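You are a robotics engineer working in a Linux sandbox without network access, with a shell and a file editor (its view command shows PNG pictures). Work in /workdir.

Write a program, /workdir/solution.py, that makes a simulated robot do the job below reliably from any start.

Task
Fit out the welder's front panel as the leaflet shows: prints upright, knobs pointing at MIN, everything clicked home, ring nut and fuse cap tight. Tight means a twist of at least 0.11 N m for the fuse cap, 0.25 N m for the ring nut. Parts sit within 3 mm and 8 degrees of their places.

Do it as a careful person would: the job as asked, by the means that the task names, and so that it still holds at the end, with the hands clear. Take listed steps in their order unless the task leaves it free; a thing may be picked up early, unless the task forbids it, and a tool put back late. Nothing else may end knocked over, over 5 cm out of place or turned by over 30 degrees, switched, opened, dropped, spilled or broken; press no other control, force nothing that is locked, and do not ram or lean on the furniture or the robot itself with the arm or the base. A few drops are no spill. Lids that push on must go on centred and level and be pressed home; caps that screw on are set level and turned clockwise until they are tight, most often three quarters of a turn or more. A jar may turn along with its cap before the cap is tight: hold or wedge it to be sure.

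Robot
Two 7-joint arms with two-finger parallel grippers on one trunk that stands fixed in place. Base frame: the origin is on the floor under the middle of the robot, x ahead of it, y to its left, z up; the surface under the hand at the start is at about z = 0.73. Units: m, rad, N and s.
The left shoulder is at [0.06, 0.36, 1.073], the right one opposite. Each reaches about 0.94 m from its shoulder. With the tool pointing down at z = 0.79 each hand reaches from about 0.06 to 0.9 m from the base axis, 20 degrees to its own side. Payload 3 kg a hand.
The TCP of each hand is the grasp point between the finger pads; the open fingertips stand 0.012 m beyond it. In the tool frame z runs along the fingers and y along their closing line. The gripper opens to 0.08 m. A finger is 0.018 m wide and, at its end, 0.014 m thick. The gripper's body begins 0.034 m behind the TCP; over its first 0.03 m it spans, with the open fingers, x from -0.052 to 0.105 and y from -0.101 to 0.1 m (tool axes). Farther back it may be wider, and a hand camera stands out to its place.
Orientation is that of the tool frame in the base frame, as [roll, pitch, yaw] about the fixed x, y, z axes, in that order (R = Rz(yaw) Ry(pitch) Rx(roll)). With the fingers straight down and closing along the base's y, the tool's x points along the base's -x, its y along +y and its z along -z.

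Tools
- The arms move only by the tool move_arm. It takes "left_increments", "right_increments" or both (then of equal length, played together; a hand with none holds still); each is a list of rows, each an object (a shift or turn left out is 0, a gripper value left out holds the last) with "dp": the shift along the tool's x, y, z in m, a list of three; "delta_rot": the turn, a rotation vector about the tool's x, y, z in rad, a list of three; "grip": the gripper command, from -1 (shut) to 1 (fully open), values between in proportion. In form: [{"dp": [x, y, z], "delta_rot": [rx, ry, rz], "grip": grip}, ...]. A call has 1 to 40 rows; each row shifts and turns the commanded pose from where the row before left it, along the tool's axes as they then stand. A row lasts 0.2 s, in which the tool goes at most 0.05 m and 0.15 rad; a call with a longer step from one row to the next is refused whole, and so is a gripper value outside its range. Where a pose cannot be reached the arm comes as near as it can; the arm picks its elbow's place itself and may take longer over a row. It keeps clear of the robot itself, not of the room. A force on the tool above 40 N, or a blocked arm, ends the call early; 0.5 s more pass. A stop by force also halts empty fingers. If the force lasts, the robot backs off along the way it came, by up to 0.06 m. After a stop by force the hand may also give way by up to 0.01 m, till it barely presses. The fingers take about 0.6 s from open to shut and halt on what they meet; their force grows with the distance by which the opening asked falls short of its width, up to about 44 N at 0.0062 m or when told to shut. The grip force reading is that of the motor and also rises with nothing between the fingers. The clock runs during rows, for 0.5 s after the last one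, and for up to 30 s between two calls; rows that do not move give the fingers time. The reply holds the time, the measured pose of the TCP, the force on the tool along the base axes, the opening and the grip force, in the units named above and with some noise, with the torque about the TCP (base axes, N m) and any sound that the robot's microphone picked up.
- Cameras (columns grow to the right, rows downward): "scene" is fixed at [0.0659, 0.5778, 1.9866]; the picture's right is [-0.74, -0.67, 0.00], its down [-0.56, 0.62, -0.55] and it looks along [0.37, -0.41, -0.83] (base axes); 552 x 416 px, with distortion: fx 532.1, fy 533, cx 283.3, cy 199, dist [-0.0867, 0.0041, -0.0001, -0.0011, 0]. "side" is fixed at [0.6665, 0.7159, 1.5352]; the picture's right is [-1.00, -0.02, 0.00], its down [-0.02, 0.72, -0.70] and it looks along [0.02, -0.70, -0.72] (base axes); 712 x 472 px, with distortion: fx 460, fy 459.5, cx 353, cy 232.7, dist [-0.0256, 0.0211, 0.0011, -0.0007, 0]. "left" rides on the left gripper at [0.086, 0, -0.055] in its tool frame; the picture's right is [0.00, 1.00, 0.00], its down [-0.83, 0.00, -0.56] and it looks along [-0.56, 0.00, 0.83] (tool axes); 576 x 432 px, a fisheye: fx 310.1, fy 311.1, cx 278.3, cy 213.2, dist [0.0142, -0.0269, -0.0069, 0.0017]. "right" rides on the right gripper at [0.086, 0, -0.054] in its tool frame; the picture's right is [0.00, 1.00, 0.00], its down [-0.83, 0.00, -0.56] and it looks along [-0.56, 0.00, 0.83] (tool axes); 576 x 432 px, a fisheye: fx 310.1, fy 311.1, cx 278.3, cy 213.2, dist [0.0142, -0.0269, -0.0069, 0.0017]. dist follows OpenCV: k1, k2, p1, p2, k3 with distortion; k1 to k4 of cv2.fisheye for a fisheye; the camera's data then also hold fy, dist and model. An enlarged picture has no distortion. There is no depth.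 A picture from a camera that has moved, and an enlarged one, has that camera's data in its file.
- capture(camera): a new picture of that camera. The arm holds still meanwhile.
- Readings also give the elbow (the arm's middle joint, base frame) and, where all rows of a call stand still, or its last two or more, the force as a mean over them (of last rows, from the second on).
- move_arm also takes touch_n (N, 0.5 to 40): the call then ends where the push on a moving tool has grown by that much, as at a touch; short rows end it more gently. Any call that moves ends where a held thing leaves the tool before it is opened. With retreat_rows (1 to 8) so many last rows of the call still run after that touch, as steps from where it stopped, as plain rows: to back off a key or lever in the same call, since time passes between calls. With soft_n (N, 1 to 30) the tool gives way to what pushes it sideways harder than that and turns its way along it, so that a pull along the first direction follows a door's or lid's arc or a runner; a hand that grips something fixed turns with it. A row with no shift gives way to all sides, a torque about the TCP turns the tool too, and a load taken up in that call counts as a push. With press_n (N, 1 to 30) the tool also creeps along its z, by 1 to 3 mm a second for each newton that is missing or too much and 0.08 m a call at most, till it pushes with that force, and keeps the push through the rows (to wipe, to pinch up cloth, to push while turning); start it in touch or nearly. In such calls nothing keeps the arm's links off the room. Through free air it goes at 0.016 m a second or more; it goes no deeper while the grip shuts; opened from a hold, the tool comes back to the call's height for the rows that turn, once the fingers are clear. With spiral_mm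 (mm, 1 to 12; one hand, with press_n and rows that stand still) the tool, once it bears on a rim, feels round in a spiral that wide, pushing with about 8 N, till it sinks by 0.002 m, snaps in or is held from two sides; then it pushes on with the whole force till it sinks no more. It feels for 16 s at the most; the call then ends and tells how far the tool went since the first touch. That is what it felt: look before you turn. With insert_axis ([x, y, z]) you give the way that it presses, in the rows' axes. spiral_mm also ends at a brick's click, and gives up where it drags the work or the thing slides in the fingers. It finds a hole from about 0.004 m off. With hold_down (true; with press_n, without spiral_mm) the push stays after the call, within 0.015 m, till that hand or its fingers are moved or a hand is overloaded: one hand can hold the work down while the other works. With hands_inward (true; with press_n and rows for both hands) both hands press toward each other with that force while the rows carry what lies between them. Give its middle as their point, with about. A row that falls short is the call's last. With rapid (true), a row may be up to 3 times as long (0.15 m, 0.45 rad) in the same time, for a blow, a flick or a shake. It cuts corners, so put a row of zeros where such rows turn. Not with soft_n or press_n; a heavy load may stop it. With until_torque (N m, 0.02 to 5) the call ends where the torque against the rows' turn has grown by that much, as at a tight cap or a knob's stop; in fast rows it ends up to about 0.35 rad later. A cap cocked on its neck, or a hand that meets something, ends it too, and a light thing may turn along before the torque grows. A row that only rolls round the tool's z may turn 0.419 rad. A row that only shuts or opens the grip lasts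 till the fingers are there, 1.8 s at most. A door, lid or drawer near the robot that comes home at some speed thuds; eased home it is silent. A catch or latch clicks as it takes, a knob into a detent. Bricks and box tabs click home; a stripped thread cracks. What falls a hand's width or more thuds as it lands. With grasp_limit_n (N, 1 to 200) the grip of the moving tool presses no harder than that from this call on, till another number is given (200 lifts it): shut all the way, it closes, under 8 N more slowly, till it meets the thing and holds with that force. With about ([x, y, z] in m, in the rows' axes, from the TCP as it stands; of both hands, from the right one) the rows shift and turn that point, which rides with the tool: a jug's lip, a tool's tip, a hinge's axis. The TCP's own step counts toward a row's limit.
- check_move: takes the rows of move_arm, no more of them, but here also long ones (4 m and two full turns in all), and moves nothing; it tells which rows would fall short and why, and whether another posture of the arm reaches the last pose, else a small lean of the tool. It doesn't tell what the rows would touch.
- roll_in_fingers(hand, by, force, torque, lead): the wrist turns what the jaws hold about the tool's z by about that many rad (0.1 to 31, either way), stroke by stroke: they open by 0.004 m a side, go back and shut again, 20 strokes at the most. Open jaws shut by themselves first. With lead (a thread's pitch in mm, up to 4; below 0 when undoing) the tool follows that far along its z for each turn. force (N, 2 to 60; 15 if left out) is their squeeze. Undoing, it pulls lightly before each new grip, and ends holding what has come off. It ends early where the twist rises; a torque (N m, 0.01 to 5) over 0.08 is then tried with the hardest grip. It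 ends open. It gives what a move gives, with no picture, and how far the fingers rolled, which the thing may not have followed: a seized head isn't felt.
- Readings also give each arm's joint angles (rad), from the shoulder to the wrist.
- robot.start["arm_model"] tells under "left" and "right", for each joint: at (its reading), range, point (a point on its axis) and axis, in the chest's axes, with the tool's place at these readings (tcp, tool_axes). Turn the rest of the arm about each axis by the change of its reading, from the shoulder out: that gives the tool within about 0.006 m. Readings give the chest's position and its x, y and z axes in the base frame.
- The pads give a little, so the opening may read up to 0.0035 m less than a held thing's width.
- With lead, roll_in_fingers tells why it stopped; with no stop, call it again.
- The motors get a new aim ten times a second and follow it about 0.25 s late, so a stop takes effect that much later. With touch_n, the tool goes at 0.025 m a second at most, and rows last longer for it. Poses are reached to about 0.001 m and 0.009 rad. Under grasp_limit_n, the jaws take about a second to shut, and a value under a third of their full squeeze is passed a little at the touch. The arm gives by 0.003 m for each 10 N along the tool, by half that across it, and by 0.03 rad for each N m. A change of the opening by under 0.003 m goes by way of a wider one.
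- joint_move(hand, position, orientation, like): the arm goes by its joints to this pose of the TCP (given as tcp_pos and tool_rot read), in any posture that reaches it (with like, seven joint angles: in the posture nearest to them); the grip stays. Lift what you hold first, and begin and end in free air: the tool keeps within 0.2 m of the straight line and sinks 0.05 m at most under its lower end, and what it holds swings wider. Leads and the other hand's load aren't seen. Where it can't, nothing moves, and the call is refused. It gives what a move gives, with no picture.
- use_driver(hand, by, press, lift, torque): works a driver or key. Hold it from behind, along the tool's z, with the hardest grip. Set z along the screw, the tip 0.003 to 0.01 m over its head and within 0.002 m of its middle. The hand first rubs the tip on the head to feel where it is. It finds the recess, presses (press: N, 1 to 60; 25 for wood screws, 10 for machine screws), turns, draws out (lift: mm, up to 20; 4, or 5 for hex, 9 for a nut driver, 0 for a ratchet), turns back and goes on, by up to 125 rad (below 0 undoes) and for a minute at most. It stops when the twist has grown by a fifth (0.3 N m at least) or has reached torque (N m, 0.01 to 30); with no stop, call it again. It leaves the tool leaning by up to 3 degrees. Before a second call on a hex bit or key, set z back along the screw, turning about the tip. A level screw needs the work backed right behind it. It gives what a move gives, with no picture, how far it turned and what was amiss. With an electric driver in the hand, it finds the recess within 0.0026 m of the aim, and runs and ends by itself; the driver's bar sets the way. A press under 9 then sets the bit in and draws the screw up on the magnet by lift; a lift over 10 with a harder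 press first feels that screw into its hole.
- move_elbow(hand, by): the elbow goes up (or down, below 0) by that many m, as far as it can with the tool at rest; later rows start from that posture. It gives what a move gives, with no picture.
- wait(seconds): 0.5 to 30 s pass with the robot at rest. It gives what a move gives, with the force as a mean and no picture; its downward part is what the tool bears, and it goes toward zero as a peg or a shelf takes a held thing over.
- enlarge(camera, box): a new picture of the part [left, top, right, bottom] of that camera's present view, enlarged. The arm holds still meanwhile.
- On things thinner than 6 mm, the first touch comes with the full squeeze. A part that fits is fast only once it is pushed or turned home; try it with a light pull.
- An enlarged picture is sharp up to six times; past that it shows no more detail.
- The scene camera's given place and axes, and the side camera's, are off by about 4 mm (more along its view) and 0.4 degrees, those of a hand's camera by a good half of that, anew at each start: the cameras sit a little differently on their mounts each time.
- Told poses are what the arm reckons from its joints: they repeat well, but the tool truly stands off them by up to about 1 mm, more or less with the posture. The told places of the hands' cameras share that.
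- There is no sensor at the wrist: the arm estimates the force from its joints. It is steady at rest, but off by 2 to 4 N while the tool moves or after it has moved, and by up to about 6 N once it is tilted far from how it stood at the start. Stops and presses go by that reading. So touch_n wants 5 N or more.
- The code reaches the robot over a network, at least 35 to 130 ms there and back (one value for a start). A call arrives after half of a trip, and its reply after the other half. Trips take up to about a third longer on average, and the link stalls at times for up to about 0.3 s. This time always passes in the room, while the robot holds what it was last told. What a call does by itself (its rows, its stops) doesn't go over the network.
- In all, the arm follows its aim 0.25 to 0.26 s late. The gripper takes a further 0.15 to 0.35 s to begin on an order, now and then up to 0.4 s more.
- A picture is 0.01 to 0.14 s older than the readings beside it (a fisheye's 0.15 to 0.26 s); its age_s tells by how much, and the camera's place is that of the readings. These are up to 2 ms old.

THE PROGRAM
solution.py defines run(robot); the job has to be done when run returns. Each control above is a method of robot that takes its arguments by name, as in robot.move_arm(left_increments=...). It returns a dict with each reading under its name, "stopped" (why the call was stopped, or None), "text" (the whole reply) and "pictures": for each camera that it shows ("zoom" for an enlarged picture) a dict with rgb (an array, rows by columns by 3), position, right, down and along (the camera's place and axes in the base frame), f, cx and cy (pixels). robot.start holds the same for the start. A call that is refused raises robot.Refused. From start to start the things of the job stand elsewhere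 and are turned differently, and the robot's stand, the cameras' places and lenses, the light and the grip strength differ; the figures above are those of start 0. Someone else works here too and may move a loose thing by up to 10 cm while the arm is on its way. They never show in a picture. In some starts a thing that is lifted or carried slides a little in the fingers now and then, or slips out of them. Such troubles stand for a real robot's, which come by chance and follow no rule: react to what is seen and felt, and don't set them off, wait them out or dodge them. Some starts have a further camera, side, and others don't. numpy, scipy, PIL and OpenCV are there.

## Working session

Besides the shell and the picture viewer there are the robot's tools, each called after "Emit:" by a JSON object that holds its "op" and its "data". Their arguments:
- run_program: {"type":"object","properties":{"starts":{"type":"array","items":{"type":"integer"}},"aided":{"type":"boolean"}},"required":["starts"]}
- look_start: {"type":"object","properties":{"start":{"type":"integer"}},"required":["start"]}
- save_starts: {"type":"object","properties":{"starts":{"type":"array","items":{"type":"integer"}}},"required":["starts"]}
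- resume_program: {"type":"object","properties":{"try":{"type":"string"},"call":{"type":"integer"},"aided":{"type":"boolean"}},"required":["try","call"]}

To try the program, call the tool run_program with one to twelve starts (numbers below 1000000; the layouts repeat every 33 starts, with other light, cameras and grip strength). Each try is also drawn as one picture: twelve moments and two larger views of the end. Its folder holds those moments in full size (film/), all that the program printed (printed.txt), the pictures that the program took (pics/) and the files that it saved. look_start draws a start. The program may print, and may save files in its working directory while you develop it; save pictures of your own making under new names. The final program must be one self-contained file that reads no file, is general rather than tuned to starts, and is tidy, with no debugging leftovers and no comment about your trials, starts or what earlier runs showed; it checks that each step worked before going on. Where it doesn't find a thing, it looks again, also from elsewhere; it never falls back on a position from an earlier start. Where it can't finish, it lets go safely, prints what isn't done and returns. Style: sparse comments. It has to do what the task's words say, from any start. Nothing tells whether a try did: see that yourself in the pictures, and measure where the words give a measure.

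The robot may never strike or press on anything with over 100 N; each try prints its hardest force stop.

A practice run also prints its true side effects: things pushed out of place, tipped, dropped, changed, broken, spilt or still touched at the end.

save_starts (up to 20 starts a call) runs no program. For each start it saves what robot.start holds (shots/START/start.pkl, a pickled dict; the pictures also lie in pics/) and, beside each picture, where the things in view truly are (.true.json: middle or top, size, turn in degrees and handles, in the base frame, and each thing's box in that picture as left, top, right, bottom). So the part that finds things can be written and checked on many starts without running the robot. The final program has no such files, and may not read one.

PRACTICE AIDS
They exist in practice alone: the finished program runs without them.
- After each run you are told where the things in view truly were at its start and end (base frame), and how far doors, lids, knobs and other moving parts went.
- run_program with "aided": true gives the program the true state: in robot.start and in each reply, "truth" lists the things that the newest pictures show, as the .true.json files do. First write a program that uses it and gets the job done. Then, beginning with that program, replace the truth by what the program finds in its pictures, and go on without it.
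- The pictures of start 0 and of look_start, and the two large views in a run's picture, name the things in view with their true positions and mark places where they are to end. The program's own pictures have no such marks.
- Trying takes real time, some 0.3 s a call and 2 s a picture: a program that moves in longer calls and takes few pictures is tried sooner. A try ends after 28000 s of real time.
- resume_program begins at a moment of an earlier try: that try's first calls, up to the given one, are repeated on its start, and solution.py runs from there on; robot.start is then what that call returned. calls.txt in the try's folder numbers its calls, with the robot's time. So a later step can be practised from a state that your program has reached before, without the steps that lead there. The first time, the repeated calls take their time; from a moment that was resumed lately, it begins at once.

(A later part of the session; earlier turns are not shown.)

```bash
cd /workdir; ls; ls src dev runs; wc -l src/*; ps aux | grep python | head
```

```text
dev
pics
runs
shots
solution.py
src
start0
view
dev:
ba.pkl
ba.py
base.py
base2.py
off.py
sheet.py
t1.py
t2.py
t3.py
tab.py
util.py

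runs:
003_start2
004_start0
005_start0
006_start0
007_start0
008_start11
008_start17
008_start19
008_start21
008_start26
008_start4
008_start5
008_start6
009_start0
010_start0
011_start33
011_start35
011_start37
011_start38
011_start39
011_start50
011_start51
011_start52
011_start53
011_start57
011_start59
011_start60

src:
a_core.py
b_view.py
c_bench.py
d_parts.py
e_find.py
  162 src/a_core.py
  133 src/b_view.py
  233 src/c_bench.py
  327 src/d_parts.py
  142 src/e_find.py
  997 total
agent     2978  0.0  0.0   4320  2664 ?        S    18:06   0:00 grep python
```

```bash
cd /workdir; cat src/a_core.py src/b_view.py
```

```text
"""Fits out the welder's front panel, following the leaflet's steps."""
import math

import cv2
import numpy as np
from scipy import ndimage
from scipy.optimize import least_squares, minimize
from scipy.spatial.transform import Rotation

MM = 0.001
DEG = math.pi / 180
TABLE_Z = 0.73
HANDS = ("left", "right")
DOWN = np.diag([-1.0, 1.0, -1.0])
SHOULDER = {"left": np.array([0.06, 0.36, 1.073]), "right": np.array([0.06, -0.36, 1.073])}
SIDE = {"left": 1, "right": -1}
CAMERA_PITCH = 0.596
DEBUG = {}


class Trouble(Exception):
    """A step did not work out; the caller may look again and retry."""


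# ---------------------------------------------------------------- geometry

def turn(vector):
    return cv2.Rodrigues(np.asarray(vector, float))[0]


def turn_of(matrix):
    return Rotation.from_matrix(matrix).as_rotvec()


def yawed(angle):
    return turn([0, 0, angle])


def frame(position=(0, 0, 0), rotation=np.eye(3)):
    pose = np.eye(4)
    pose[:3, :3], pose[:3, 3] = rotation, position
    return pose


def inverse(pose):
    return frame(-pose[:3, :3].T @ pose[:3, 3], pose[:3, :3].T)


def apply(pose, points):
    return np.asarray(points) @ pose[:3, :3].T + pose[:3, 3]


def shifted(pose, shift):
    return frame(pose[:3, 3] + shift, pose[:3, :3])


def raised(pose, height):
    return shifted(pose, [0, 0, height])


def wrap(angle):
    return (angle + math.pi) % (2 * math.pi) - math.pi


def tilt_of(pose):
    return math.acos(np.clip(pose[2, 2], -1, 1))


def lean_and_yaw(rotation):
    """Splits a rotation into a lean (rotation vector) that follows a turn about the vertical."""
    axis = np.array([-rotation[1, 2], rotation[0, 2], 0.0])
    size = np.linalg.norm(axis)
    lean = axis / size * math.atan2(size, rotation[2, 2]) if size > 1e-9 else np.zeros(3)
    flat = turn(-lean) @ rotation
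    return lean, math.atan2(flat[1, 0], flat[0, 0])


# ---------------------------------------------------------------- arms

class Arm:
    def __init__(self, robot, name):
        self.robot, self.name = robot, name
        self.reply = robot.start
        self.lens = robot.start["pictures"][name]
        self.mount = inverse(self.pose) @ camera_frame(self.lens)
        self.correction = np.zeros(6)
        self.mat_hues = []

    @property
    def pose(self):
        rotation = Rotation.from_euler("xyz", self.reply[self.name + "_tool_rot"]).as_matrix()
        return frame(self.reply[self.name + "_tcp_pos"], rotation)

    @property
    def opening(self):
        return self.reply[self.name + "_opening"]

    def roll_centre(self, pose):
        """The tool's yaw at which the wrist is in the middle of its range."""
        ahead = pose[:3, 3] - SHOULDER[self.name]
        return math.atan2(ahead[1], ahead[0]) - SIDE[self.name] * 45 * DEG

    def attitude(self, pose):
        lean, yaw = lean_and_yaw(pose[:3, :3] @ DOWN)
        centre = self.roll_centre(pose)
        return np.array([lean[0], lean[1], centre + wrap(yaw - centre)])

    def path(self, poses, step=0.04):
        """Poses one row apart through the given ones, never turning through the wrist's stop."""
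        path = [poses[0]]
        for a, b in zip(poses, poses[1:]):
            start = self.attitude(a)
            change = self.attitude(b) - start
            shift = b[:3, 3] - a[:3, 3]
            angle = np.linalg.norm(change[:2]) + abs(change[2])
            count = max(1, math.ceil(np.linalg.norm(shift) / step), math.ceil(angle / 0.14))
            for share in np.arange(1, count + 1) / count:
                x, y, yaw = start + share * change
                path.append(frame(a[:3, 3] + share * shift, turn([x, y, 0]) @ yawed(yaw) @ DOWN))
        return path

    @staticmethod
    def rows(path):
        steps = [inverse(a) @ b for a, b in zip(path, path[1:])]
        return [{"dp": s[:3, 3].tolist(), "delta_rot": turn_of(s[:3, :3]).tolist()} for s in steps]

    def send(self, rows, **options):
        self.reply = self.robot.move_arm(**{self.name + "_increments": rows}, **options)
        return self.reply

    def move(self, *poses, step=0.04, **options):
        """Goes through the poses; returns whether the last one was reached."""
        rows = self.rows(self.path([self.pose, *poses], step))
        for first in range(0, len(rows), 40):
            if self.send(rows[first:first + 40], **options)["stopped"]:
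                return False
        return self.near(poses[-1], 8 * MM, 0.06)

    def near(self, pose, distance, angle):
        off = inverse(self.pose) @ pose
        return np.linalg.norm(off[:3, 3]) < distance and np.linalg.norm(turn_of(off[:3, :3])) < angle

    def settle(self, pose):
        for _ in range(3):
            if self.near(pose, 0.3 * MM, 0.005):
                break
            self.move(pose)
        return self.near(pose, 1.5 * MM, 0.02)

    def open(self, width):
        self.send([{"grip": min(1.0, width / 0.04 - 1)}])

    def looking(self, position, heading, slant):
        """The tool pose that puts the camera there, slanted from the vertical toward the heading."""
        rotation = yawed(heading) @ turn([0, CAMERA_PITCH - slant, 0]) @ DOWN
        return frame(np.asarray(position) - rotation @ self.mount[:3, 3], rotation)


def camera_frame(picture):
    axes = np.column_stack([picture["right"], picture["down"], picture["along"]])
    left, _, right = np.linalg.svd(axes)
    return frame(picture["position"], left @ right)


# ---------------------------------------------------------------- pictures

MAT_HUES = np.array([-0.34, -0.07])
MAT, BOARD, PANEL_FACE = np.array([[0, 0, 0], [0.55, 0.32, 0], [-0.1, 0.18, 0.33]])


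def likeness(tones, tone, spread):
    return np.exp(-((tones[..., 1] - tone[1]) ** 2 + (tones[..., 2] - tone[2]) ** 2) / spread ** 2)


def corners(x, y, z):
    return np.array([[a, b, c] for a in x for b in y for c in z], float)


def finger_blocks(opening):
    """Convex pieces of the two fingers, as corner points in the tool frame."""
    blocks = []
    for side in (-1, 1):
        def level(z, half_width, inner, outer):
            return corners((-half_width, half_width), side * (opening / 2 / MM + np.array([inner, outer])), (z,))
        blocks.append(np.vstack([level(12, 9, 0, 12), level(-7, 9.5, 0, 17)]) * MM)
        blocks.append(np.vstack([level(-5, 10, 3, 17), level(-24, 11, 5, 27), level(-36, 11, -2, 28)]) * MM)
    return blocks


class View:
    """One picture with the place of its camera."""

    def __init__(self, picture, arm):
        self.arm, self.tool, self.opening = arm, arm.pose, arm.opening
        self.rgb = np.ascontiguousarray(picture["rgb"], np.uint8)
        self.told = camera_frame(picture)
        self.focal = np.array([picture["f"], picture.get("fy", picture["f"])])
        self.centre = np.array([picture["cx"], picture["cy"]]) - 0.4
        self.fisheye = picture["dist"] if picture.get("model") == "fisheye" else None
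        self.place(arm.correction)
        self.valid = self.unobstructed()
        self.tones = self.balanced()

    def place(self, correction):
        self.pose = self.told @ frame(correction[:3], turn(correction[3:]))
        self.position = self.pose[:3, 3]

    def project(self, points):
        local = (np.asarray(points) - self.position) @ self.pose[:3, :3]
        return lens_pixels(local, self.focal, self.centre, self.fisheye)

    def rays(self, pixels):
        flat = (np.asarray(pixels, float) - self.centre) / self.focal
        depth = np.ones(flat.shape[:-1] + (1,))
        if self.fisheye is not None:
            seen = angle = np.linalg.norm(flat, axis=-1, keepdims=True) + 1e-9
            for _ in range(5):
                angle = seen / fisheye_stretch(angle, self.fisheye)
            flat, depth = flat / seen * np.sin(angle), np.cos(angle)
        return np.concatenate([flat, depth], -1) @ self.pose[:3, :3].T

    def on_level(self, pixels, z):
        rays = self.rays(pixels)
        return self.position + rays * ((z - self.position[2]) / np.minimum(rays[..., 2:], -1e-3))

    def unobstructed(self):
        height, width = self.rgb.shape[:2]
        valid = np.ones((height, width), np.uint8)
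        if self.fisheye is not None:
            rows, columns = np.ogrid[:height, :width]
            valid[np.hypot(columns - self.centre[0], rows - self.centre[1]) > 305] = 0
        palm = [corners((0.01, 0.028), (y, y + 0.02), (-0.05, -0.034)) for y in np.arange(-0.1, 0.09, 0.02)]
        for block in finger_blocks(self.opening) + palm:
            pixels = np.clip(self.project(apply(self.tool, block)), -3000, 3000)
            cv2.fillConvexPoly(valid, cv2.convexHull(pixels.astype(np.int32)), 0)
        margin = 2 * int(self.focal[0] * 0.012) + 1
        return cv2.erode(valid, np.ones((margin, margin), np.uint8)) if self.fisheye is not None else valid

    def balanced(self):
        """Brightness and two hues (log scale), relative to the bench mat."""
        logs = np.log(cv2.GaussianBlur(self.rgb.astype(np.float32), (0, 0), 0.7) + 10)
        tones = np.dstack([logs.mean(2), logs[..., 0] - logs[..., 1], logs[..., 2] - logs[..., 1]])
        sample = tones[::3, ::3][self.valid[::3, ::3] > 0]
        if self.fisheye is not None:
            mat = np.linalg.norm(sample[:, 1:] - MAT_HUES, axis=1) < 0.18
            if mat.mean() > 0.2:
                self.arm.mat_hues.append(np.median(sample[mat, 1:], 0))
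        hues = np.median(self.arm.mat_hues or [MAT_HUES], 0)
        levels = [sample[np.linalg.norm(sample[:, 1:] - hues - tone[1:], axis=1) < 0.06, 0] - tone[0]
                  for tone in (MAT, BOARD, PANEL_FACE)]
        levels = np.concatenate(levels)
        level = np.median(levels if len(levels) > 0.03 * len(sample) else sample[:, 0])
        return tones - np.float32([level, *hues])

    def resample(self, image, points):
        """The image's values at a grid of points, and where they are in view."""
        pixels = self.project(points).astype(np.float32)
        values = cv2.remap(image, pixels[..., 0], pixels[..., 1], cv2.INTER_LINEAR)
        return values, cv2.remap(self.valid, pixels[..., 0], pixels[..., 1], cv2.INTER_NEAREST) > 0


def fisheye_stretch(angle, k):
    square = angle * angle
    return 1 + square * (k[0] + square * (k[1] + square * (k[2] + square * k[3])))


def lens_pixels(local, focal, centre, fisheye):
    if fisheye is None:
        return centre + focal * local[..., :2] / np.maximum(local[..., 2:], 1e-3)
    radius = np.linalg.norm(local[..., :2], axis=-1, keepdims=True) + 1e-9
    angle = np.minimum(np.arctan2(radius, local[..., 2:]), 1.3)
    return centre + focal * local[..., :2] / radius * angle * fisheye_stretch(angle, fisheye)


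class Grid:
    """A level raster over the table: rows run along x, columns along y."""

    def __init__(self, x, y, cell):
        self.origin, self.cell = np.array([x[0], y[0]]), cell
        self.shape = round((x[1] - x[0]) / cell), round((y[1] - y[0]) / cell)

    def points(self, z):
        rows, columns = np.indices(self.shape)
        return self.at(np.stack([rows, columns], -1), z)

    def at(self, cells, z):
        xy = self.origin + np.asarray(cells) * self.cell
        return np.concatenate([xy, np.full(xy.shape[:-1] + (1,), z)], -1)

    def cells(self, points):
        return (np.asarray(points)[..., :2] - self.origin) / self.cell

    def fill(self, image, points, value):
        outline = cv2.convexHull(np.round(self.cells(points)[:, ::-1] * 16).astype(np.int32))
        cv2.fillConvexPoly(image, outline, value, shift=4)
```

```bash
cd /workdir; cat src/c_bench.py
```

```text
# ---------------------------------------------------------------- the panel and the bench

PANEL_Z, BOARD_Z = TABLE_Z + 0.041, TABLE_Z + 0.024
# The panel's prints in its own frame (x right, y up, mm): middle of the ink, width, height.
PRINTS = np.array([
    (-87.86, 90.12, 38, 9), (-17.83, 90.11, 33, 9), (47.92, 89.82, 25, 9), (99.37, 90.21, 39, 8),
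    (-87.47, 36.03, 49, 8), (-18.48, 36.14, 56, 7), (48, 16, 22, 22), (100, 16, 22, 22),
    (46.58, -1.87, 37, 8), (99.26, -1.71, 26, 9), (104.15, -77.92, 30, 9), (32.03, -95.68, 39, 8),
    (-48, -92, 13, 13), (-100, -92, 13, 4), (-107.23, -18.73, 15, 7), (-37.29, -18.76, 15, 7),
    (-69.69, -18.75, 16, 6), (0.47, -18.76, 16, 6)])
BENCH = Grid((0.2, 1.2), (-0.9, 0.8), 2 * MM)


def disc_kernel(diameter, cell=BENCH.cell):
    size = int(round(diameter / cell)) | 1
    return cv2.getStructuringElement(cv2.MORPH_ELLIPSE, (size, size))


def opened(mask, diameter):
    return cv2.morphologyEx(mask.astype(np.uint8), cv2.MORPH_OPEN, disc_kernel(diameter)) > 0


def grown(mask, margin):
    return cv2.dilate(mask.astype(np.uint8), disc_kernel(2 * margin)) > 0


def ink(view, points, cell):
    """Bright thin strokes as they lie on a plane."""
    grey, seen = view.resample(view.rgb.max(2).astype(np.float32), points)
    size = int(6 * MM / cell) | 1
    return cv2.morphologyEx(grey, cv2.MORPH_TOPHAT, np.ones((size, size), np.uint8)), seen


def print_pattern(points):
    """Where the panel has ink, at points in its frame."""
    pattern = np.zeros(points.shape[:-1], np.float32)
    for x, y, width, height in PRINTS * MM:
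        dx, dy = np.abs(points[..., 0] - x), np.abs(points[..., 1] - y)
        ring = width == height > 20 * MM
        pattern[np.abs(np.hypot(dx, dy) - 9 * MM) < 2 * MM if ring else (dx < width / 2) & (dy < height / 2)] = 1
    return pattern


def blend(views, grid, z, measure):
    """The mean of measure(view, points) over the views, the steeper ones counting more."""
    points = grid.points(z)
    total, weights = np.zeros(grid.shape), np.full(grid.shape, 1e-9)
    for view in views:
        values, seen = measure(view, points)
        rays = view.position - points
        weight = seen * (rays[..., 2] / np.linalg.norm(rays, axis=-1)) ** 6
        total += weight * values
        weights += weight
    return (total / weights).astype(np.float32)


def like(tone, spread):
    def measure(view, points):
        tones, seen = view.resample(view.tones, points)
        return likeness(tones, tone, spread), seen
    return measure


def find_panel(views):
    """The panel's pose from its pattern of prints, or None."""
    face = cv2.blur(blend(views, BENCH, PANEL_Z, like(PANEL_FACE, 0.2)), (9, 9))
    strokes = blend(views, BENCH, PANEL_Z, lambda view, points: ink(view, points, BENCH.cell))
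    strokes = cv2.GaussianBlur(np.sqrt(strokes) * np.minimum(face * 4, 1), (0, 0), 1)
    window = Grid((-0.17, 0.17), (-0.17, 0.17), BENCH.cell)
    best = (0.3, None)
    for yaw in np.arange(-180, 180, 2) * DEG:
        local = window.points(0) @ yawed(yaw)
        inside = (np.abs(local[..., 0]) < 0.13) & (np.abs(local[..., 1]) < 0.103)
        pattern = cv2.GaussianBlur(print_pattern(local), (0, 0), 1)
        pattern = (pattern - pattern[inside].mean()) * inside
        scores = cv2.matchTemplate(strokes, pattern, cv2.TM_CCORR) / np.abs(pattern).sum()
        _, score, _, (column, row) = cv2.minMaxLoc(scores)
        if score > best[0]:
            best = score, frame(BENCH.at((row, column), PANEL_Z) - [*window.origin, 0], yawed(yaw))
    return best[1]


def print_sightings(view, panel):
    """The prints that a view shows clearly: their points on the panel, and their pixels."""
    grid = Grid((-0.15, 0.15), (-0.12, 0.12), 0.5 * MM)
    local = grid.points(0)
    strokes, seen = ink(view, apply(panel, local), grid.cell)
    strokes *= seen
    pattern = print_pattern(local)[24:-24, 24:-24]
    scores = cv2.matchTemplate(np.sqrt(strokes), pattern - pattern.mean(), cv2.TM_CCORR)
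    shift = np.array(cv2.minMaxLoc(scores)[3][::-1]) - 24
    points, pixels = [], []
    for x, y, width, height in PRINTS * MM:
        middle = grid.cells((x, y)) + shift
        for _ in range(2):
            low, high = (np.round(middle + side * (np.array([width, height]) / 2 + 2 * MM) / grid.cell).astype(int)
                         for side in (-1, 1))
            window = slice(max(low[0], 0), high[0] + 1), slice(max(low[1], 0), high[1] + 1)
            bright = np.percentile(strokes[window], 95)
            if not seen[window].all() or bright < 15:
                break
            middle = ndimage.center_of_mass(np.clip(strokes[window] / bright - 0.3, 0, 0.5)) + np.maximum(low, 0)
        else:
            if np.linalg.norm(middle - shift - grid.cells((x, y))) * grid.cell < 3 * MM:
                points.append((x, y, 0))
                pixels.append(view.project(apply(panel, grid.at(middle, 0))))
    return np.array(points), np.array(pixels)


def calibrate(views, panel):
    """Fits the hand cameras' mounts and the panel's pose to the prints.

    Returns the panel's pose, and its pose as each arm reckons places."""
    hands = {view.arm.name: view.arm for view in views}
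    for _ in range(2):
        sightings = [(view, *print_sightings(view, panel)) for view in views]
        sightings = [s for s in sightings if len(s[1]) >= 6]
        if {s[0].arm.name for s in sightings} != set(HANDS):
            raise Trouble("the panel's prints are not clear")

        def panels(x):
            common = frame(panel[:3, 3] + x[:3], yawed(x[3]) @ panel[:3, :3])
            return common, {"left": shifted(common, x[4:7]), "right": shifted(common, -x[4:7])}

        def misfit(x):
            common, own = panels(x)
            mounts, wobbles = dict(zip(HANDS, x[7:19].reshape(2, 6))), x[19:].reshape(-1, 6)
            errors = [[(common[2, 3] - PANEL_Z) / (0.5 * MM)], x[4:7] / (0.4 * MM),
                      x[7:19] / np.tile([3 * MM] * 3 + [0.004] * 3, 2),
                      (wobbles / ([0.3 * MM] * 3 + [0.001] * 3)).ravel()]
            for (view, points, pixels), wobble in zip(sightings, wobbles):
                view.place(mounts[view.arm.name] + wobble)
                off = (view.project(apply(own[view.arm.name], points)) - pixels).ravel() / 0.25
                errors.append(off / (1 + off ** 2 / 4) ** 0.25)
            return np.concatenate(errors)

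        start = np.zeros(19 + 6 * len(sightings))
        start[7:19] = np.concatenate([hands[name].correction for name in HANDS])
        fit = least_squares(misfit, start, x_scale=MM, max_nfev=15)
        panel, own = panels(fit.x)
        for name, mount in zip(HANDS, fit.x[7:19].reshape(2, 6)):
            hands[name].correction = mount
        for view in views:
            view.place(view.arm.correction)
    DEBUG['cal'] = fit, sightings
    return panel, own


def mat_seen(views):
    """Cells of the bench where some view shows bare mat."""
    points = BENCH.points(TABLE_Z)
    best = np.zeros(BENCH.shape, np.float32)
    for view in views:
        values, seen = like(MAT, 0.14)(view, points)
        best = np.maximum(best, values * seen)
    return opened(best > 0.5, 10 * MM)


def mat_extent(mat):
    """The far, right and left limits of the mat; there may be walls beyond them."""
    broad = opened(mat, 40 * MM)
    rows, columns = np.nonzero(broad.sum(1) > 40)[0], np.nonzero(broad.sum(0) > 40)[0]
    if not len(rows) or not len(columns):
        raise Trouble("the bench is not in view")
    far, left, _ = BENCH.at((rows[-1], columns[-1]), 0)
    return far, BENCH.at((0, columns[0]), 0)[1], left


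class Bench:
    """Heights of everything but the loose parts."""

    def __init__(self, views, panel):
        points = BENCH.points(TABLE_Z)
        mat = mat_seen(views)
        self.far, self.right, self.left = mat_extent(mat)
        local = np.abs(apply(inverse(panel), points)[..., :2]) / MM
        self.jig = (local < (158, 118)).all(-1)
        self.panel = (local < (135, 105)).all(-1)
        self.boards = self.find_boards(views, (local < (520, 260)).all(-1) & ~self.jig)
        self.floor = np.full(BENCH.shape, TABLE_Z, np.float32)
        self.floor[self.jig] = TABLE_Z + 7 * MM
        self.floor[(local < (145, 103)).all(-1)] = PANEL_Z - 5 * MM
        self.floor[self.panel] = PANEL_Z
        self.floor[self.boards] = BOARD_Z
        for x, y, radius, height in PANEL_FITTINGS:
            BENCH.fill(self.floor, apply(panel, (disc(2 * radius, 0) + (x, y, 0)) * MM), PANEL_Z + height * MM)

        covered = ~mat & ~grown(self.jig | self.boards, 14 * MM)
        covered |= ~opened(~covered, 30 * MM) & ~grown(self.jig | self.boards, 60 * MM)
        self.foreign = ndimage.binary_opening(covered, np.ones((35, 35)))
        behind = self.foreign & (points[..., 0] > panel[0, 3] + 0.125)
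        self.floor[self.foreign] = TABLE_Z + 50 * MM
        # A tent card rises steeply from its front edge.
        rise = np.cumsum(behind, 0) * BENCH.cell * 3.0
        self.floor[behind] = TABLE_Z + np.clip(rise, 0.01, 0.275)[behind]
        self.floor[(points[..., 0] > self.far + 0.01) | (points[..., 1] < self.right - 0.005)] = 2.0

    def height(self, points, heights=None):
        heights = self.floor if heights is None else heights
        cells = np.round(BENCH.cells(points)).astype(int)
        return heights[np.clip(cells[..., 0], 0, BENCH.shape[0] - 1), np.clip(cells[..., 1], 0, BENCH.shape[1] - 1)]

    def in_sight(self, points, eye):
        rays = eye - points
        rays /= np.linalg.norm(rays, axis=-1, keepdims=True)
        clear = np.ones(points.shape[:-1], bool)
        for distance in (0.004, 0.012, 0.022, 0.035, 0.08, 0.15):
            passing = points + rays * distance
            clear &= passing[..., 2] > self.height(passing) - 2 * MM
        return clear

    def find_boards(self, views, region):
        beige = blend(views, BENCH, BOARD_Z, like(BOARD, 0.07)) > 0.4
        labels, count = ndimage.label(opened(ndimage.binary_fill_holes(beige & region), 24 * MM))
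        boards = np.zeros(BENCH.shape, np.uint8)
        for label in range(1, count + 1):
            cells = np.argwhere(labels == label)
            box = cv2.minAreaRect(cells.astype(np.float32))
            if len(cells) * BENCH.cell ** 2 > 0.03 and max(box[1]) * BENCH.cell < 0.24:
                BENCH.fill(boards, BENCH.at(cv2.boxPoints(box), 0), 1)
        return boards > 0


def disc(diameter, z, count=20):
    angles = np.arange(count) * 2 * math.pi / count
    return np.column_stack([np.cos(angles) * diameter / 2, np.sin(angles) * diameter / 2, np.full(count, z)])


# What stands up from the panel: x, y, radius, height (mm).
PANEL_FITTINGS = [(32, -60, 20, 10), (104, -56, 11, 8), (-88, 4, 6, 14), (-18, 4, 6, 14),
                  (-141, 41, 10, 6), (141, 41, 10, 6), (-141, -26, 10, 6), (141, -26, 10, 6)]
```

```bash
cd /workdir; cat src/d_parts.py
```

```text
# ---------------------------------------------------------------- the parts

NEUTRAL = np.array([0.29, 0.11])
# Tone (brightness, two hues), and its spread in brightness, in saturation and across it.
MATERIALS = {
    "black": ((-0.65, 0.27, 0.10), (0.38, 0.07, 0.07)),
    "white": ((0.70, 0.30, 0.08), (0.28, 0.07, 0.07)),
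    "cream": ((0.35, 0.35, -0.08), (0.35, 0.07, 0.07)),
    "steel": ((0.25, 0.26, 0.10), (0.50, 0.07, 0.07)),
    "grey": ((0.10, 0.27, 0.14), (0.35, 0.05, 0.05)),
    "brass": ((-0.05, 0.48, -0.70), (0.50, 0.30, 0.16)),
    "red": ((-0.35, 1.05, 0.10), (0.40, 0.30, 0.11)),
    "blue": ((-0.15, -0.10, 0.85), (0.40, 0.32, 0.12)),
    "green": ((-0.25, -0.55, -0.45), (0.40, 0.26, 0.12)),
    "yellow": ((0.05, 0.52, -0.90), (0.40, 0.32, 0.10)),
    "orange": ((-0.10, 0.88, -0.50), (0.40, 0.28, 0.10)),
}


def oblong(width, depth, z, x=0.0, y=0.0):
    return np.array([(x + a * width / 2, y + b * depth / 2, z) for a, b in ((1, 1), (-1, 1), (-1, -1), (1, -1))])


def stroke(x0, y0, x1, y1, width, z):
    along = np.array([x1 - x0, y1 - y0, 0.0])
    across = np.cross((0, 0, 1), along) / np.linalg.norm(along) * width / 2
    start = np.array([x0, y0, z])
    return np.array([start - across, start + along - across, start + along + across, start + across])


def solid(material, *outlines, marks=()):
    """A convex body with flat marks on it; a mark's corners run anticlockwise as seen from outside."""
    return material, np.vstack(outlines), marks


def drum(material, diameter, bottom, top, chamfer=0.0, marks=()):
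    foot = [disc(diameter - 2 * chamfer, bottom)] if chamfer else []
    return solid(material, *foot, disc(diameter, bottom + chamfer), disc(diameter, top), marks=marks)


class Shape:
    """A part as a stack of convex bodies, in mm from the middle of its foot, its print along y."""

    def __init__(self, *solids, square=False, turned=False):
        self.parts, self.square, self.turned = solids, square, turned or square
        self.materials = sorted(({s[0] for s in solids} | {m[0] for s in solids for m in s[2]}) - {"any"})
        label = {name: i + 1 for i, name in enumerate(self.materials)} | {"any": 0}
        chunks, self.solids = [], []

        def keep(points):
            first = sum(map(len, chunks))
            chunks.append(points * MM)
            return slice(first, first + len(points))

        for material, points, marks in solids:
            faces = [(label[name], keep(p), np.cross(p[1] - p[0], p[2] - p[1]), p[0] * MM) for name, p in marks]
            self.solids.append((label[material], keep(points), points[:, 2].min() * MM, faces))
        self.points = np.vstack(chunks)
        self.bodies = [self.points[span] for _, span, _, _ in self.solids]
        self.hull = np.vstack(self.bodies)
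        self.middle = np.array([0, 0, (self.hull[:, 2].min() + self.hull[:, 2].max()) / 2])
        self.radius = np.linalg.norm(self.hull - self.middle, axis=1).max()
        self.foot = self.hull[:, 2].min()

    def head(self):
        """What shows of the part when its stem is in a hole."""
        return Shape(*self.parts[1:], square=self.square, turned=self.turned) if self.parts[1:] else self

    def draw(self, labels, pixels, eye):
        """Paints the materials as seen from eye (in the part's frame)."""
        pixels = (pixels * 16).astype(np.int32)
        below = [s for s in self.solids if s[2] < eye[2]]
        for label, span, _, faces in self.solids[:len(below) - 1 if below else None:-1] + below:
            cv2.fillConvexPoly(labels, cv2.convexHull(pixels[span]), label, shift=4)
            for mark, outline, normal, point in faces:
                if normal @ (eye - point) > 0:
                    cv2.fillConvexPoly(labels, pixels[outline], mark, shift=4)


def meter(colour):
    face = [(colour, oblong(45, 21, 24, y=2.5)), ("white", oblong(45, 4.2, 24, y=-11)),
            ("any", oblong(21.5, 9.4, 24, -5.3, 2.6)), ("any", oblong(7, 9.4, 24, 13.7, 2.6))]
    return Shape(solid("black", oblong(42, 23, 0), oblong(44.4, 25.6, 1.5), oblong(44.4, 25.6, 17)),
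                 solid("black", oblong(49, 30, 17), oblong(49, 30, 22), oblong(46, 27, 23.8), marks=face),
                 square=True)


def rocker(colour):
    def sloped(points):
        return points + np.outer(points[:, 1], (0, 0, 0.173))

    signs = [("ink", stroke(0, 2, 0, 10, 1, 27.3)), ("ink", disc(6.6, 27.3, 12) - (0, 7, 0)),
             (colour, disc(4.6, 27.3, 12) - (0, 7, 0))]
    return Shape(solid("black", oblong(18.6, 25.6, 0), oblong(21, 28, 1.5), oblong(21, 28, 17)),
                 solid("black", oblong(24.6, 31.6, 17), oblong(24.6, 31.6, 22.5), oblong(22.6, 29.6, 24)),
                 solid(colour, oblong(18.8, 26, 24), sloped(oblong(18.8, 26, 27.25)),
                       marks=[(name, sloped(points)) for name, points in signs]),
                 square=True)


def lens(colour):
    return Shape(drum("black", 12, 0, 17, 1.2), drum("steel", 16.5, 17, 23.5),
                 solid(colour, disc(14, 23.5), disc(13.5, 27), disc(10, 30)))


def terminal(colour):
    socket = [("brass", disc(18, 30)), ("any", disc(10, 30))]
    return Shape(drum(colour, 22, 0, 17, 1.2), drum(colour, 31.4, 17, 30, marks=socket))


def knob(colour):
    side = np.array([(12, -1.1, 3.5), (12, 1.1, 3.5), (12, 1.1, 19), (12, -1.1, 19)])
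    pointer = [("white", points @ yawed(225 * DEG).T) for points in (stroke(1, 0, 12, 0, 2.2, 19.2), side)]
    return Shape(drum("black", 28.6, 0, 3),
                 drum("black", 23.6, 3, 18.3, marks=[(colour, disc(20.6, 18.8)), *pointer]), turned=True)


def connector():
    holes = [("black", disc(d, 36, 12) + (x, y, 0))
             for x, y, d in ((0, 3.4, 8.5), (0, -8.2, 4), (-8, -4.7, 2.4), (8, -4.7, 2.4))]
    return Shape(drum("brass", 23, 0, 18, 1.2), drum("brass", 35.6, 18, 22),
                 drum("brass", 25.8, 22, 36, marks=holes), turned=True)


def fuse_cap():
    letters = [(-7.2, -1, -7.2, 3.2), (-7.2, 2.8, -4.3, 2.8), (-7.2, 1, -4.6, 1), (-3.1, -0.4, -3.1, 3.2),
               (-0.4, -0.4, -0.4, 3.2), (-2.9, -0.6, -0.6, -0.6), (1, 2.8, 3.5, 2.8), (0.9, 1.9, 3.6, 0.3),
               (0.8, -0.6, 3.4, -0.6), (4.9, -1, 4.9, 3.2), (4.9, 2.8, 7.6, 2.8), (4.9, 1.1, 7.4, 1.1),
               (4.9, -0.6, 7.7, -0.6)]
    return Shape(drum("black", 22.4, 0, 23, marks=[("ink", stroke(*s, 0.7, 23)) for s in letters]), turned=True)


BUSH = Shape(drum("orange", 31, 0, 15, 1.2), drum("orange", 38.4, 15, 22, marks=[("any", disc(24, 22))]))
NUT = Shape(drum("black", 51.6, 0, 22, marks=[("any", disc(28, 22)), ("any", disc(41, 0)[::-1])]))
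FUSE = Shape(drum("steel", 6, 0, 6), drum("cream", 5.4, 6, 26), drum("steel", 6, 26, 32))
FUSE_IN_HOLE = Shape(drum("black", 7.6, 20, 20.1), drum("any", 6, 20.1, 30.5), drum("steel", 6, 30.5, 32))


class Part:
    def __init__(self, name, shape, hole, seat, entry, grip):
        """hole: x, y on the panel; seat, entry: its foot's height over the panel when home and when
        it first meets the hole; grip: the band of its height that the pads take (all mm)."""
        self.name, self.shape = name, shape
        self.head = FUSE_IN_HOLE if shape is FUSE else shape.head()
        self.hole, self.seat, self.entry = np.array(hole) * MM, seat * MM, entry * MM
        self.band = np.array(grip) * MM
        self.pose, self.mounted = None, False

    @property
    def middle(self):
        return apply(self.pose, self.shape.middle)


def leaflet_steps():
    return [
        Part("volt meter", meter("red"), (-88, 66), -17, 0, (17, 23)),
        Part("amp meter", meter("blue"), (-18, 66), -17, 0, (17, 23)),
        Part("gas rocker", rocker("grey"), (48, 66), -17, 0, (17, 23)),
        Part("power rocker", rocker("red"), (100, 66), -17, 0, (17, 23)),
        Part("ready lens", lens("green"), (48, 16), -17, 0, (17, 23.5)),
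        Part("overheat lens", lens("yellow"), (100, 16), -17, 0, (17, 23.5)),
        Part("insulating bush", BUSH, (32, -60), -5, 10, (15, 22)),
        Part("torch connector", connector(), (32, -60), -1, 17, (23, 36)),
        Part("ring nut", NUT, (32, -60), 8.3, 36, (2, 22)),
        Part("fuse", FUSE, (104, -56), -13, 8, (22, 32)),
        Part("fuse cap", fuse_cap(), (104, -56), 4.5, 19, (3, 23)),
        Part("plus terminal", terminal("red"), (-48, -66), -17, 0, (18, 30)),
        Part("minus terminal", terminal("black"), (-100, -66), -17, 0, (18, 30)),
        Part("voltage knob", knob("red"), (-88, 4), 2, 14, (4, 18)),
        Part("speed knob", knob("blue"), (-18, 4), 2, 14, (4, 18)),
    ]


# ---------------------------------------------------------------- fitting shapes to pictures

def material_density(tones, material):
    tone, spread = MATERIALS[material]
    hue = np.array(tone[1:]) - NEUTRAL
    x, y = hue / (np.linalg.norm(hue) + 1e-9)
    axes = np.float32([[1, 0, 0], [0, x, -y], [0, y, x]]) / np.float32(spread)
    distance = np.square((tones - np.float32(tone)) @ axes).sum(-1)
    return np.exp(-distance / 2) / np.float32(15.75 * np.prod(spread))


def surround_density(tones, surround):
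    """How common each pixel's tone is round about, in full light or in shadow."""
    step, low, size = np.array([0.12, 0.04, 0.04]), np.array([-2.2, -1.2, -1.8]), (32, 80, 80)
    bins = np.clip(((tones - low) / step).astype(int), 0, np.array(size) - 1)
    index = np.ravel_multi_index(tuple(np.moveaxis(bins, -1, 0)), size)
    counts = np.bincount(index[surround], minlength=np.prod(size)).reshape(size).astype(np.float32)
    counts[:-2] += 0.25 * counts[2:] + 0
    counts[:-4] += 0.10 * counts[4:]
    density = ndimage.gaussian_filter(counts, 0.9, truncate=3) / (counts.sum() + 1) / np.prod(step)
    return density.ravel()[index].astype(np.float32)


class Patch:
    """What one view shows round a place, laid on a plane through it, as evidence for each material."""

    def __init__(self, view, plane, reach, cell, bench=None):
        self.cell, self.half, self.local = cell, round(reach / cell), inverse(plane)
        self.eye, self.camera = view.position, apply(self.local, view.position)
        offsets = (np.indices((2 * self.half + 1,) * 2)[::-1] - self.half) * cell
        points = apply(plane, np.dstack([*offsets, 0 * offsets[0]]))
        shrink = cell * view.focal[0] / np.linalg.norm(self.camera)
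        tones = cv2.GaussianBlur(view.tones, (0, 0), 0.4 * shrink) if shrink > 1.5 else view.tones
        self.tones, self.seen = view.resample(tones, points)
        self.surround = surround_density(self.tones, self.seen & (np.hypot(*offsets) > 0.8 * reach))
        if bench is not None:
            rays = self.eye - points
            share = ((plane[:3, 3] - points) * rays).sum(-1) / np.square(rays).sum(-1)
            self.seen &= bench.in_sight(points + rays * share[..., None], self.eye)
        self.maps, self.stacks = {}, {}

    def evidence(self, material):
        if material not in self.maps:
            if material == "ink":
                level = self.tones[..., 0]
                value = np.clip((level - cv2.GaussianBlur(level, (0, 0), 1.2 * MM / self.cell)) * 40, -2, 6)
            else:
                ratio = (material_density(self.tones, material) + 0.05) / (self.surround + 0.1)
                value = np.clip(np.log(ratio), -2, 2)
            self.maps[material] = (value * self.seen * (self.cell / MM) ** 2 / 2).astype(np.float32)
        return self.maps[material]

    def render(self, shape, pose):
        points = apply(self.local @ pose, shape.points)
        stretch = self.camera[2] / np.maximum(self.camera[2] - points[:, 2:], 0.01)
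        pixels = (self.camera[:2] + (points[:, :2] - self.camera[:2]) * stretch) / self.cell + self.half
        labels = np.zeros(self.seen.shape, np.uint8)
        shape.draw(labels, pixels, (self.eye - pose[:3, 3]) @ pose[:3, :3])
        return labels

    def score(self, shape, pose):
        """The area (mm2) that agrees with the shape, less the area that disagrees."""
        if shape not in self.stacks:
            maps = [self.evidence(name) for name in shape.materials]
            self.stacks[shape] = np.concatenate([0 * maps[0], *maps]).ravel()
        labels = self.render(shape, pose).ravel()
        inside = np.flatnonzero(labels)
        return float(self.stacks[shape][labels[inside] * np.intp(labels.size) + inside].sum())

    def area(self, shape, pose):
        return np.count_nonzero(self.render(shape, pose) * self.seen) * (self.cell / MM) ** 2

    def scores_around(self, shape, pose, span):
        """The score for every shift along the plane by up to span cells."""
        labels = self.render(shape, pose)[span:-span, span:-span]
        return sum(cv2.matchTemplate(self.evidence(name), np.float32(labels == i + 1), cv2.TM_CCORR)
                   for i, name in enumerate(shape.materials) if name != "ink")


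def total_score(patches, shape, pose):
    return sum(patch.score(shape, pose) for patch in patches) / len(patches)


def agreement(patches, shape, pose):
    """From -1 to 1: how well the pictures bear the pose out."""
    area = sum(patch.area(shape, pose) for patch in patches) / len(patches)
    return total_score(patches, shape, pose) / max(area, 20)


def nudged(shape, pose, change):
    """The pose shifted by change[:3] and turned by change[3:] about the shape's middle."""
    middle = apply(pose, shape.middle)
    rotation = turn(change[3:]) @ pose[:3, :3]
    return frame(middle + change[:3] - rotation @ shape.middle, rotation)


def refine(patches, shape, pose, freedoms, steps, penalty=lambda pose: 0.0):
    """Climbs to the best pose along the freedoms (rows of shift and turn), with ever smaller steps."""
    freedoms = np.array(freedoms, float) * ([1] * 3 + [1.5 / shape.radius] * 3)

    def cost(x):
        trial = nudged(shape, pose, x @ freedoms)
        return penalty(trial) - total_score(patches, shape, trial)

    for step in steps:
        simplex = np.vstack([np.zeros(len(freedoms)), np.eye(len(freedoms)) * step])
        options = {"initial_simplex": simplex - simplex.mean(0), "xatol": step / 12, "fatol": 1e9, "maxfev": 220}
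        result = minimize(cost, simplex[0], method="Nelder-Mead", options=options)
        if result.fun < cost(simplex[0]):
            pose = nudged(shape, pose, result.x @ freedoms)
    return pose


def freedoms_of(shape, pose, upright):
    spin = [np.r_[0, 0, 0, pose[:3, 2]]] if shape.turned else []
    if upright:
        return [*np.eye(6)[:2], *spin]
    return [*np.eye(6)[:3], np.r_[0, 0, 0, pose[:3, 0]], np.r_[0, 0, 0, pose[:3, 1]], *spin]


def best_spin(patches, shape, pose):
    if not shape.turned:
        return pose
    spins = (0, math.pi) if shape.square else np.arange(0, 360, 6) * DEG
    return max((pose @ frame(rotation=yawed(a)) for a in spins), key=lambda p: total_score(patches, shape, p))


def attitudes(shape, lying):
    """Rotations in which the shape may rest, for a first search."""
    if not lying:
        return [yawed(a * DEG) for a in range(0, 360, 15 if shape.square else 360)]
    spins = (0, 90, 180, 270) if shape.square else (0,)
    tilts = (100, 75) if shape.square else (30, 60, 80, 105, 130, 155)
    leaning = [yawed(a * DEG) @ turn([t * DEG, 0, 0]) @ yawed(s * DEG)
               for a in range(0, 360, 20) for t in tilts for s in spins]
    return leaning + [r @ DOWN for r in attitudes(shape, False)]


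def resting(shape, rotation, xy, floor):
    lowest = (shape.hull @ rotation[2]).min()
    return frame(np.r_[xy - (rotation @ shape.middle)[:2], floor - lowest], rotation)


def search(patches, shape, xy, floor, lying, span=10 * MM):
    """Resting poses near xy, the likeliest first. The patches lie on one level plane."""
    cell = patches[0].cell
    cells, found = round(span / cell), []
    for rotation in attitudes(shape, lying):
        pose = resting(shape, rotation, xy, floor)
        _, score, _, place = cv2.minMaxLoc(sum(p.scores_around(shape, pose, cells) for p in patches))
        found.append((score, shifted(pose, np.r_[(np.array(place) - cells) * cell, 0])))
    return [pose for _, pose in sorted(found, key=lambda f: -f[0])]
```

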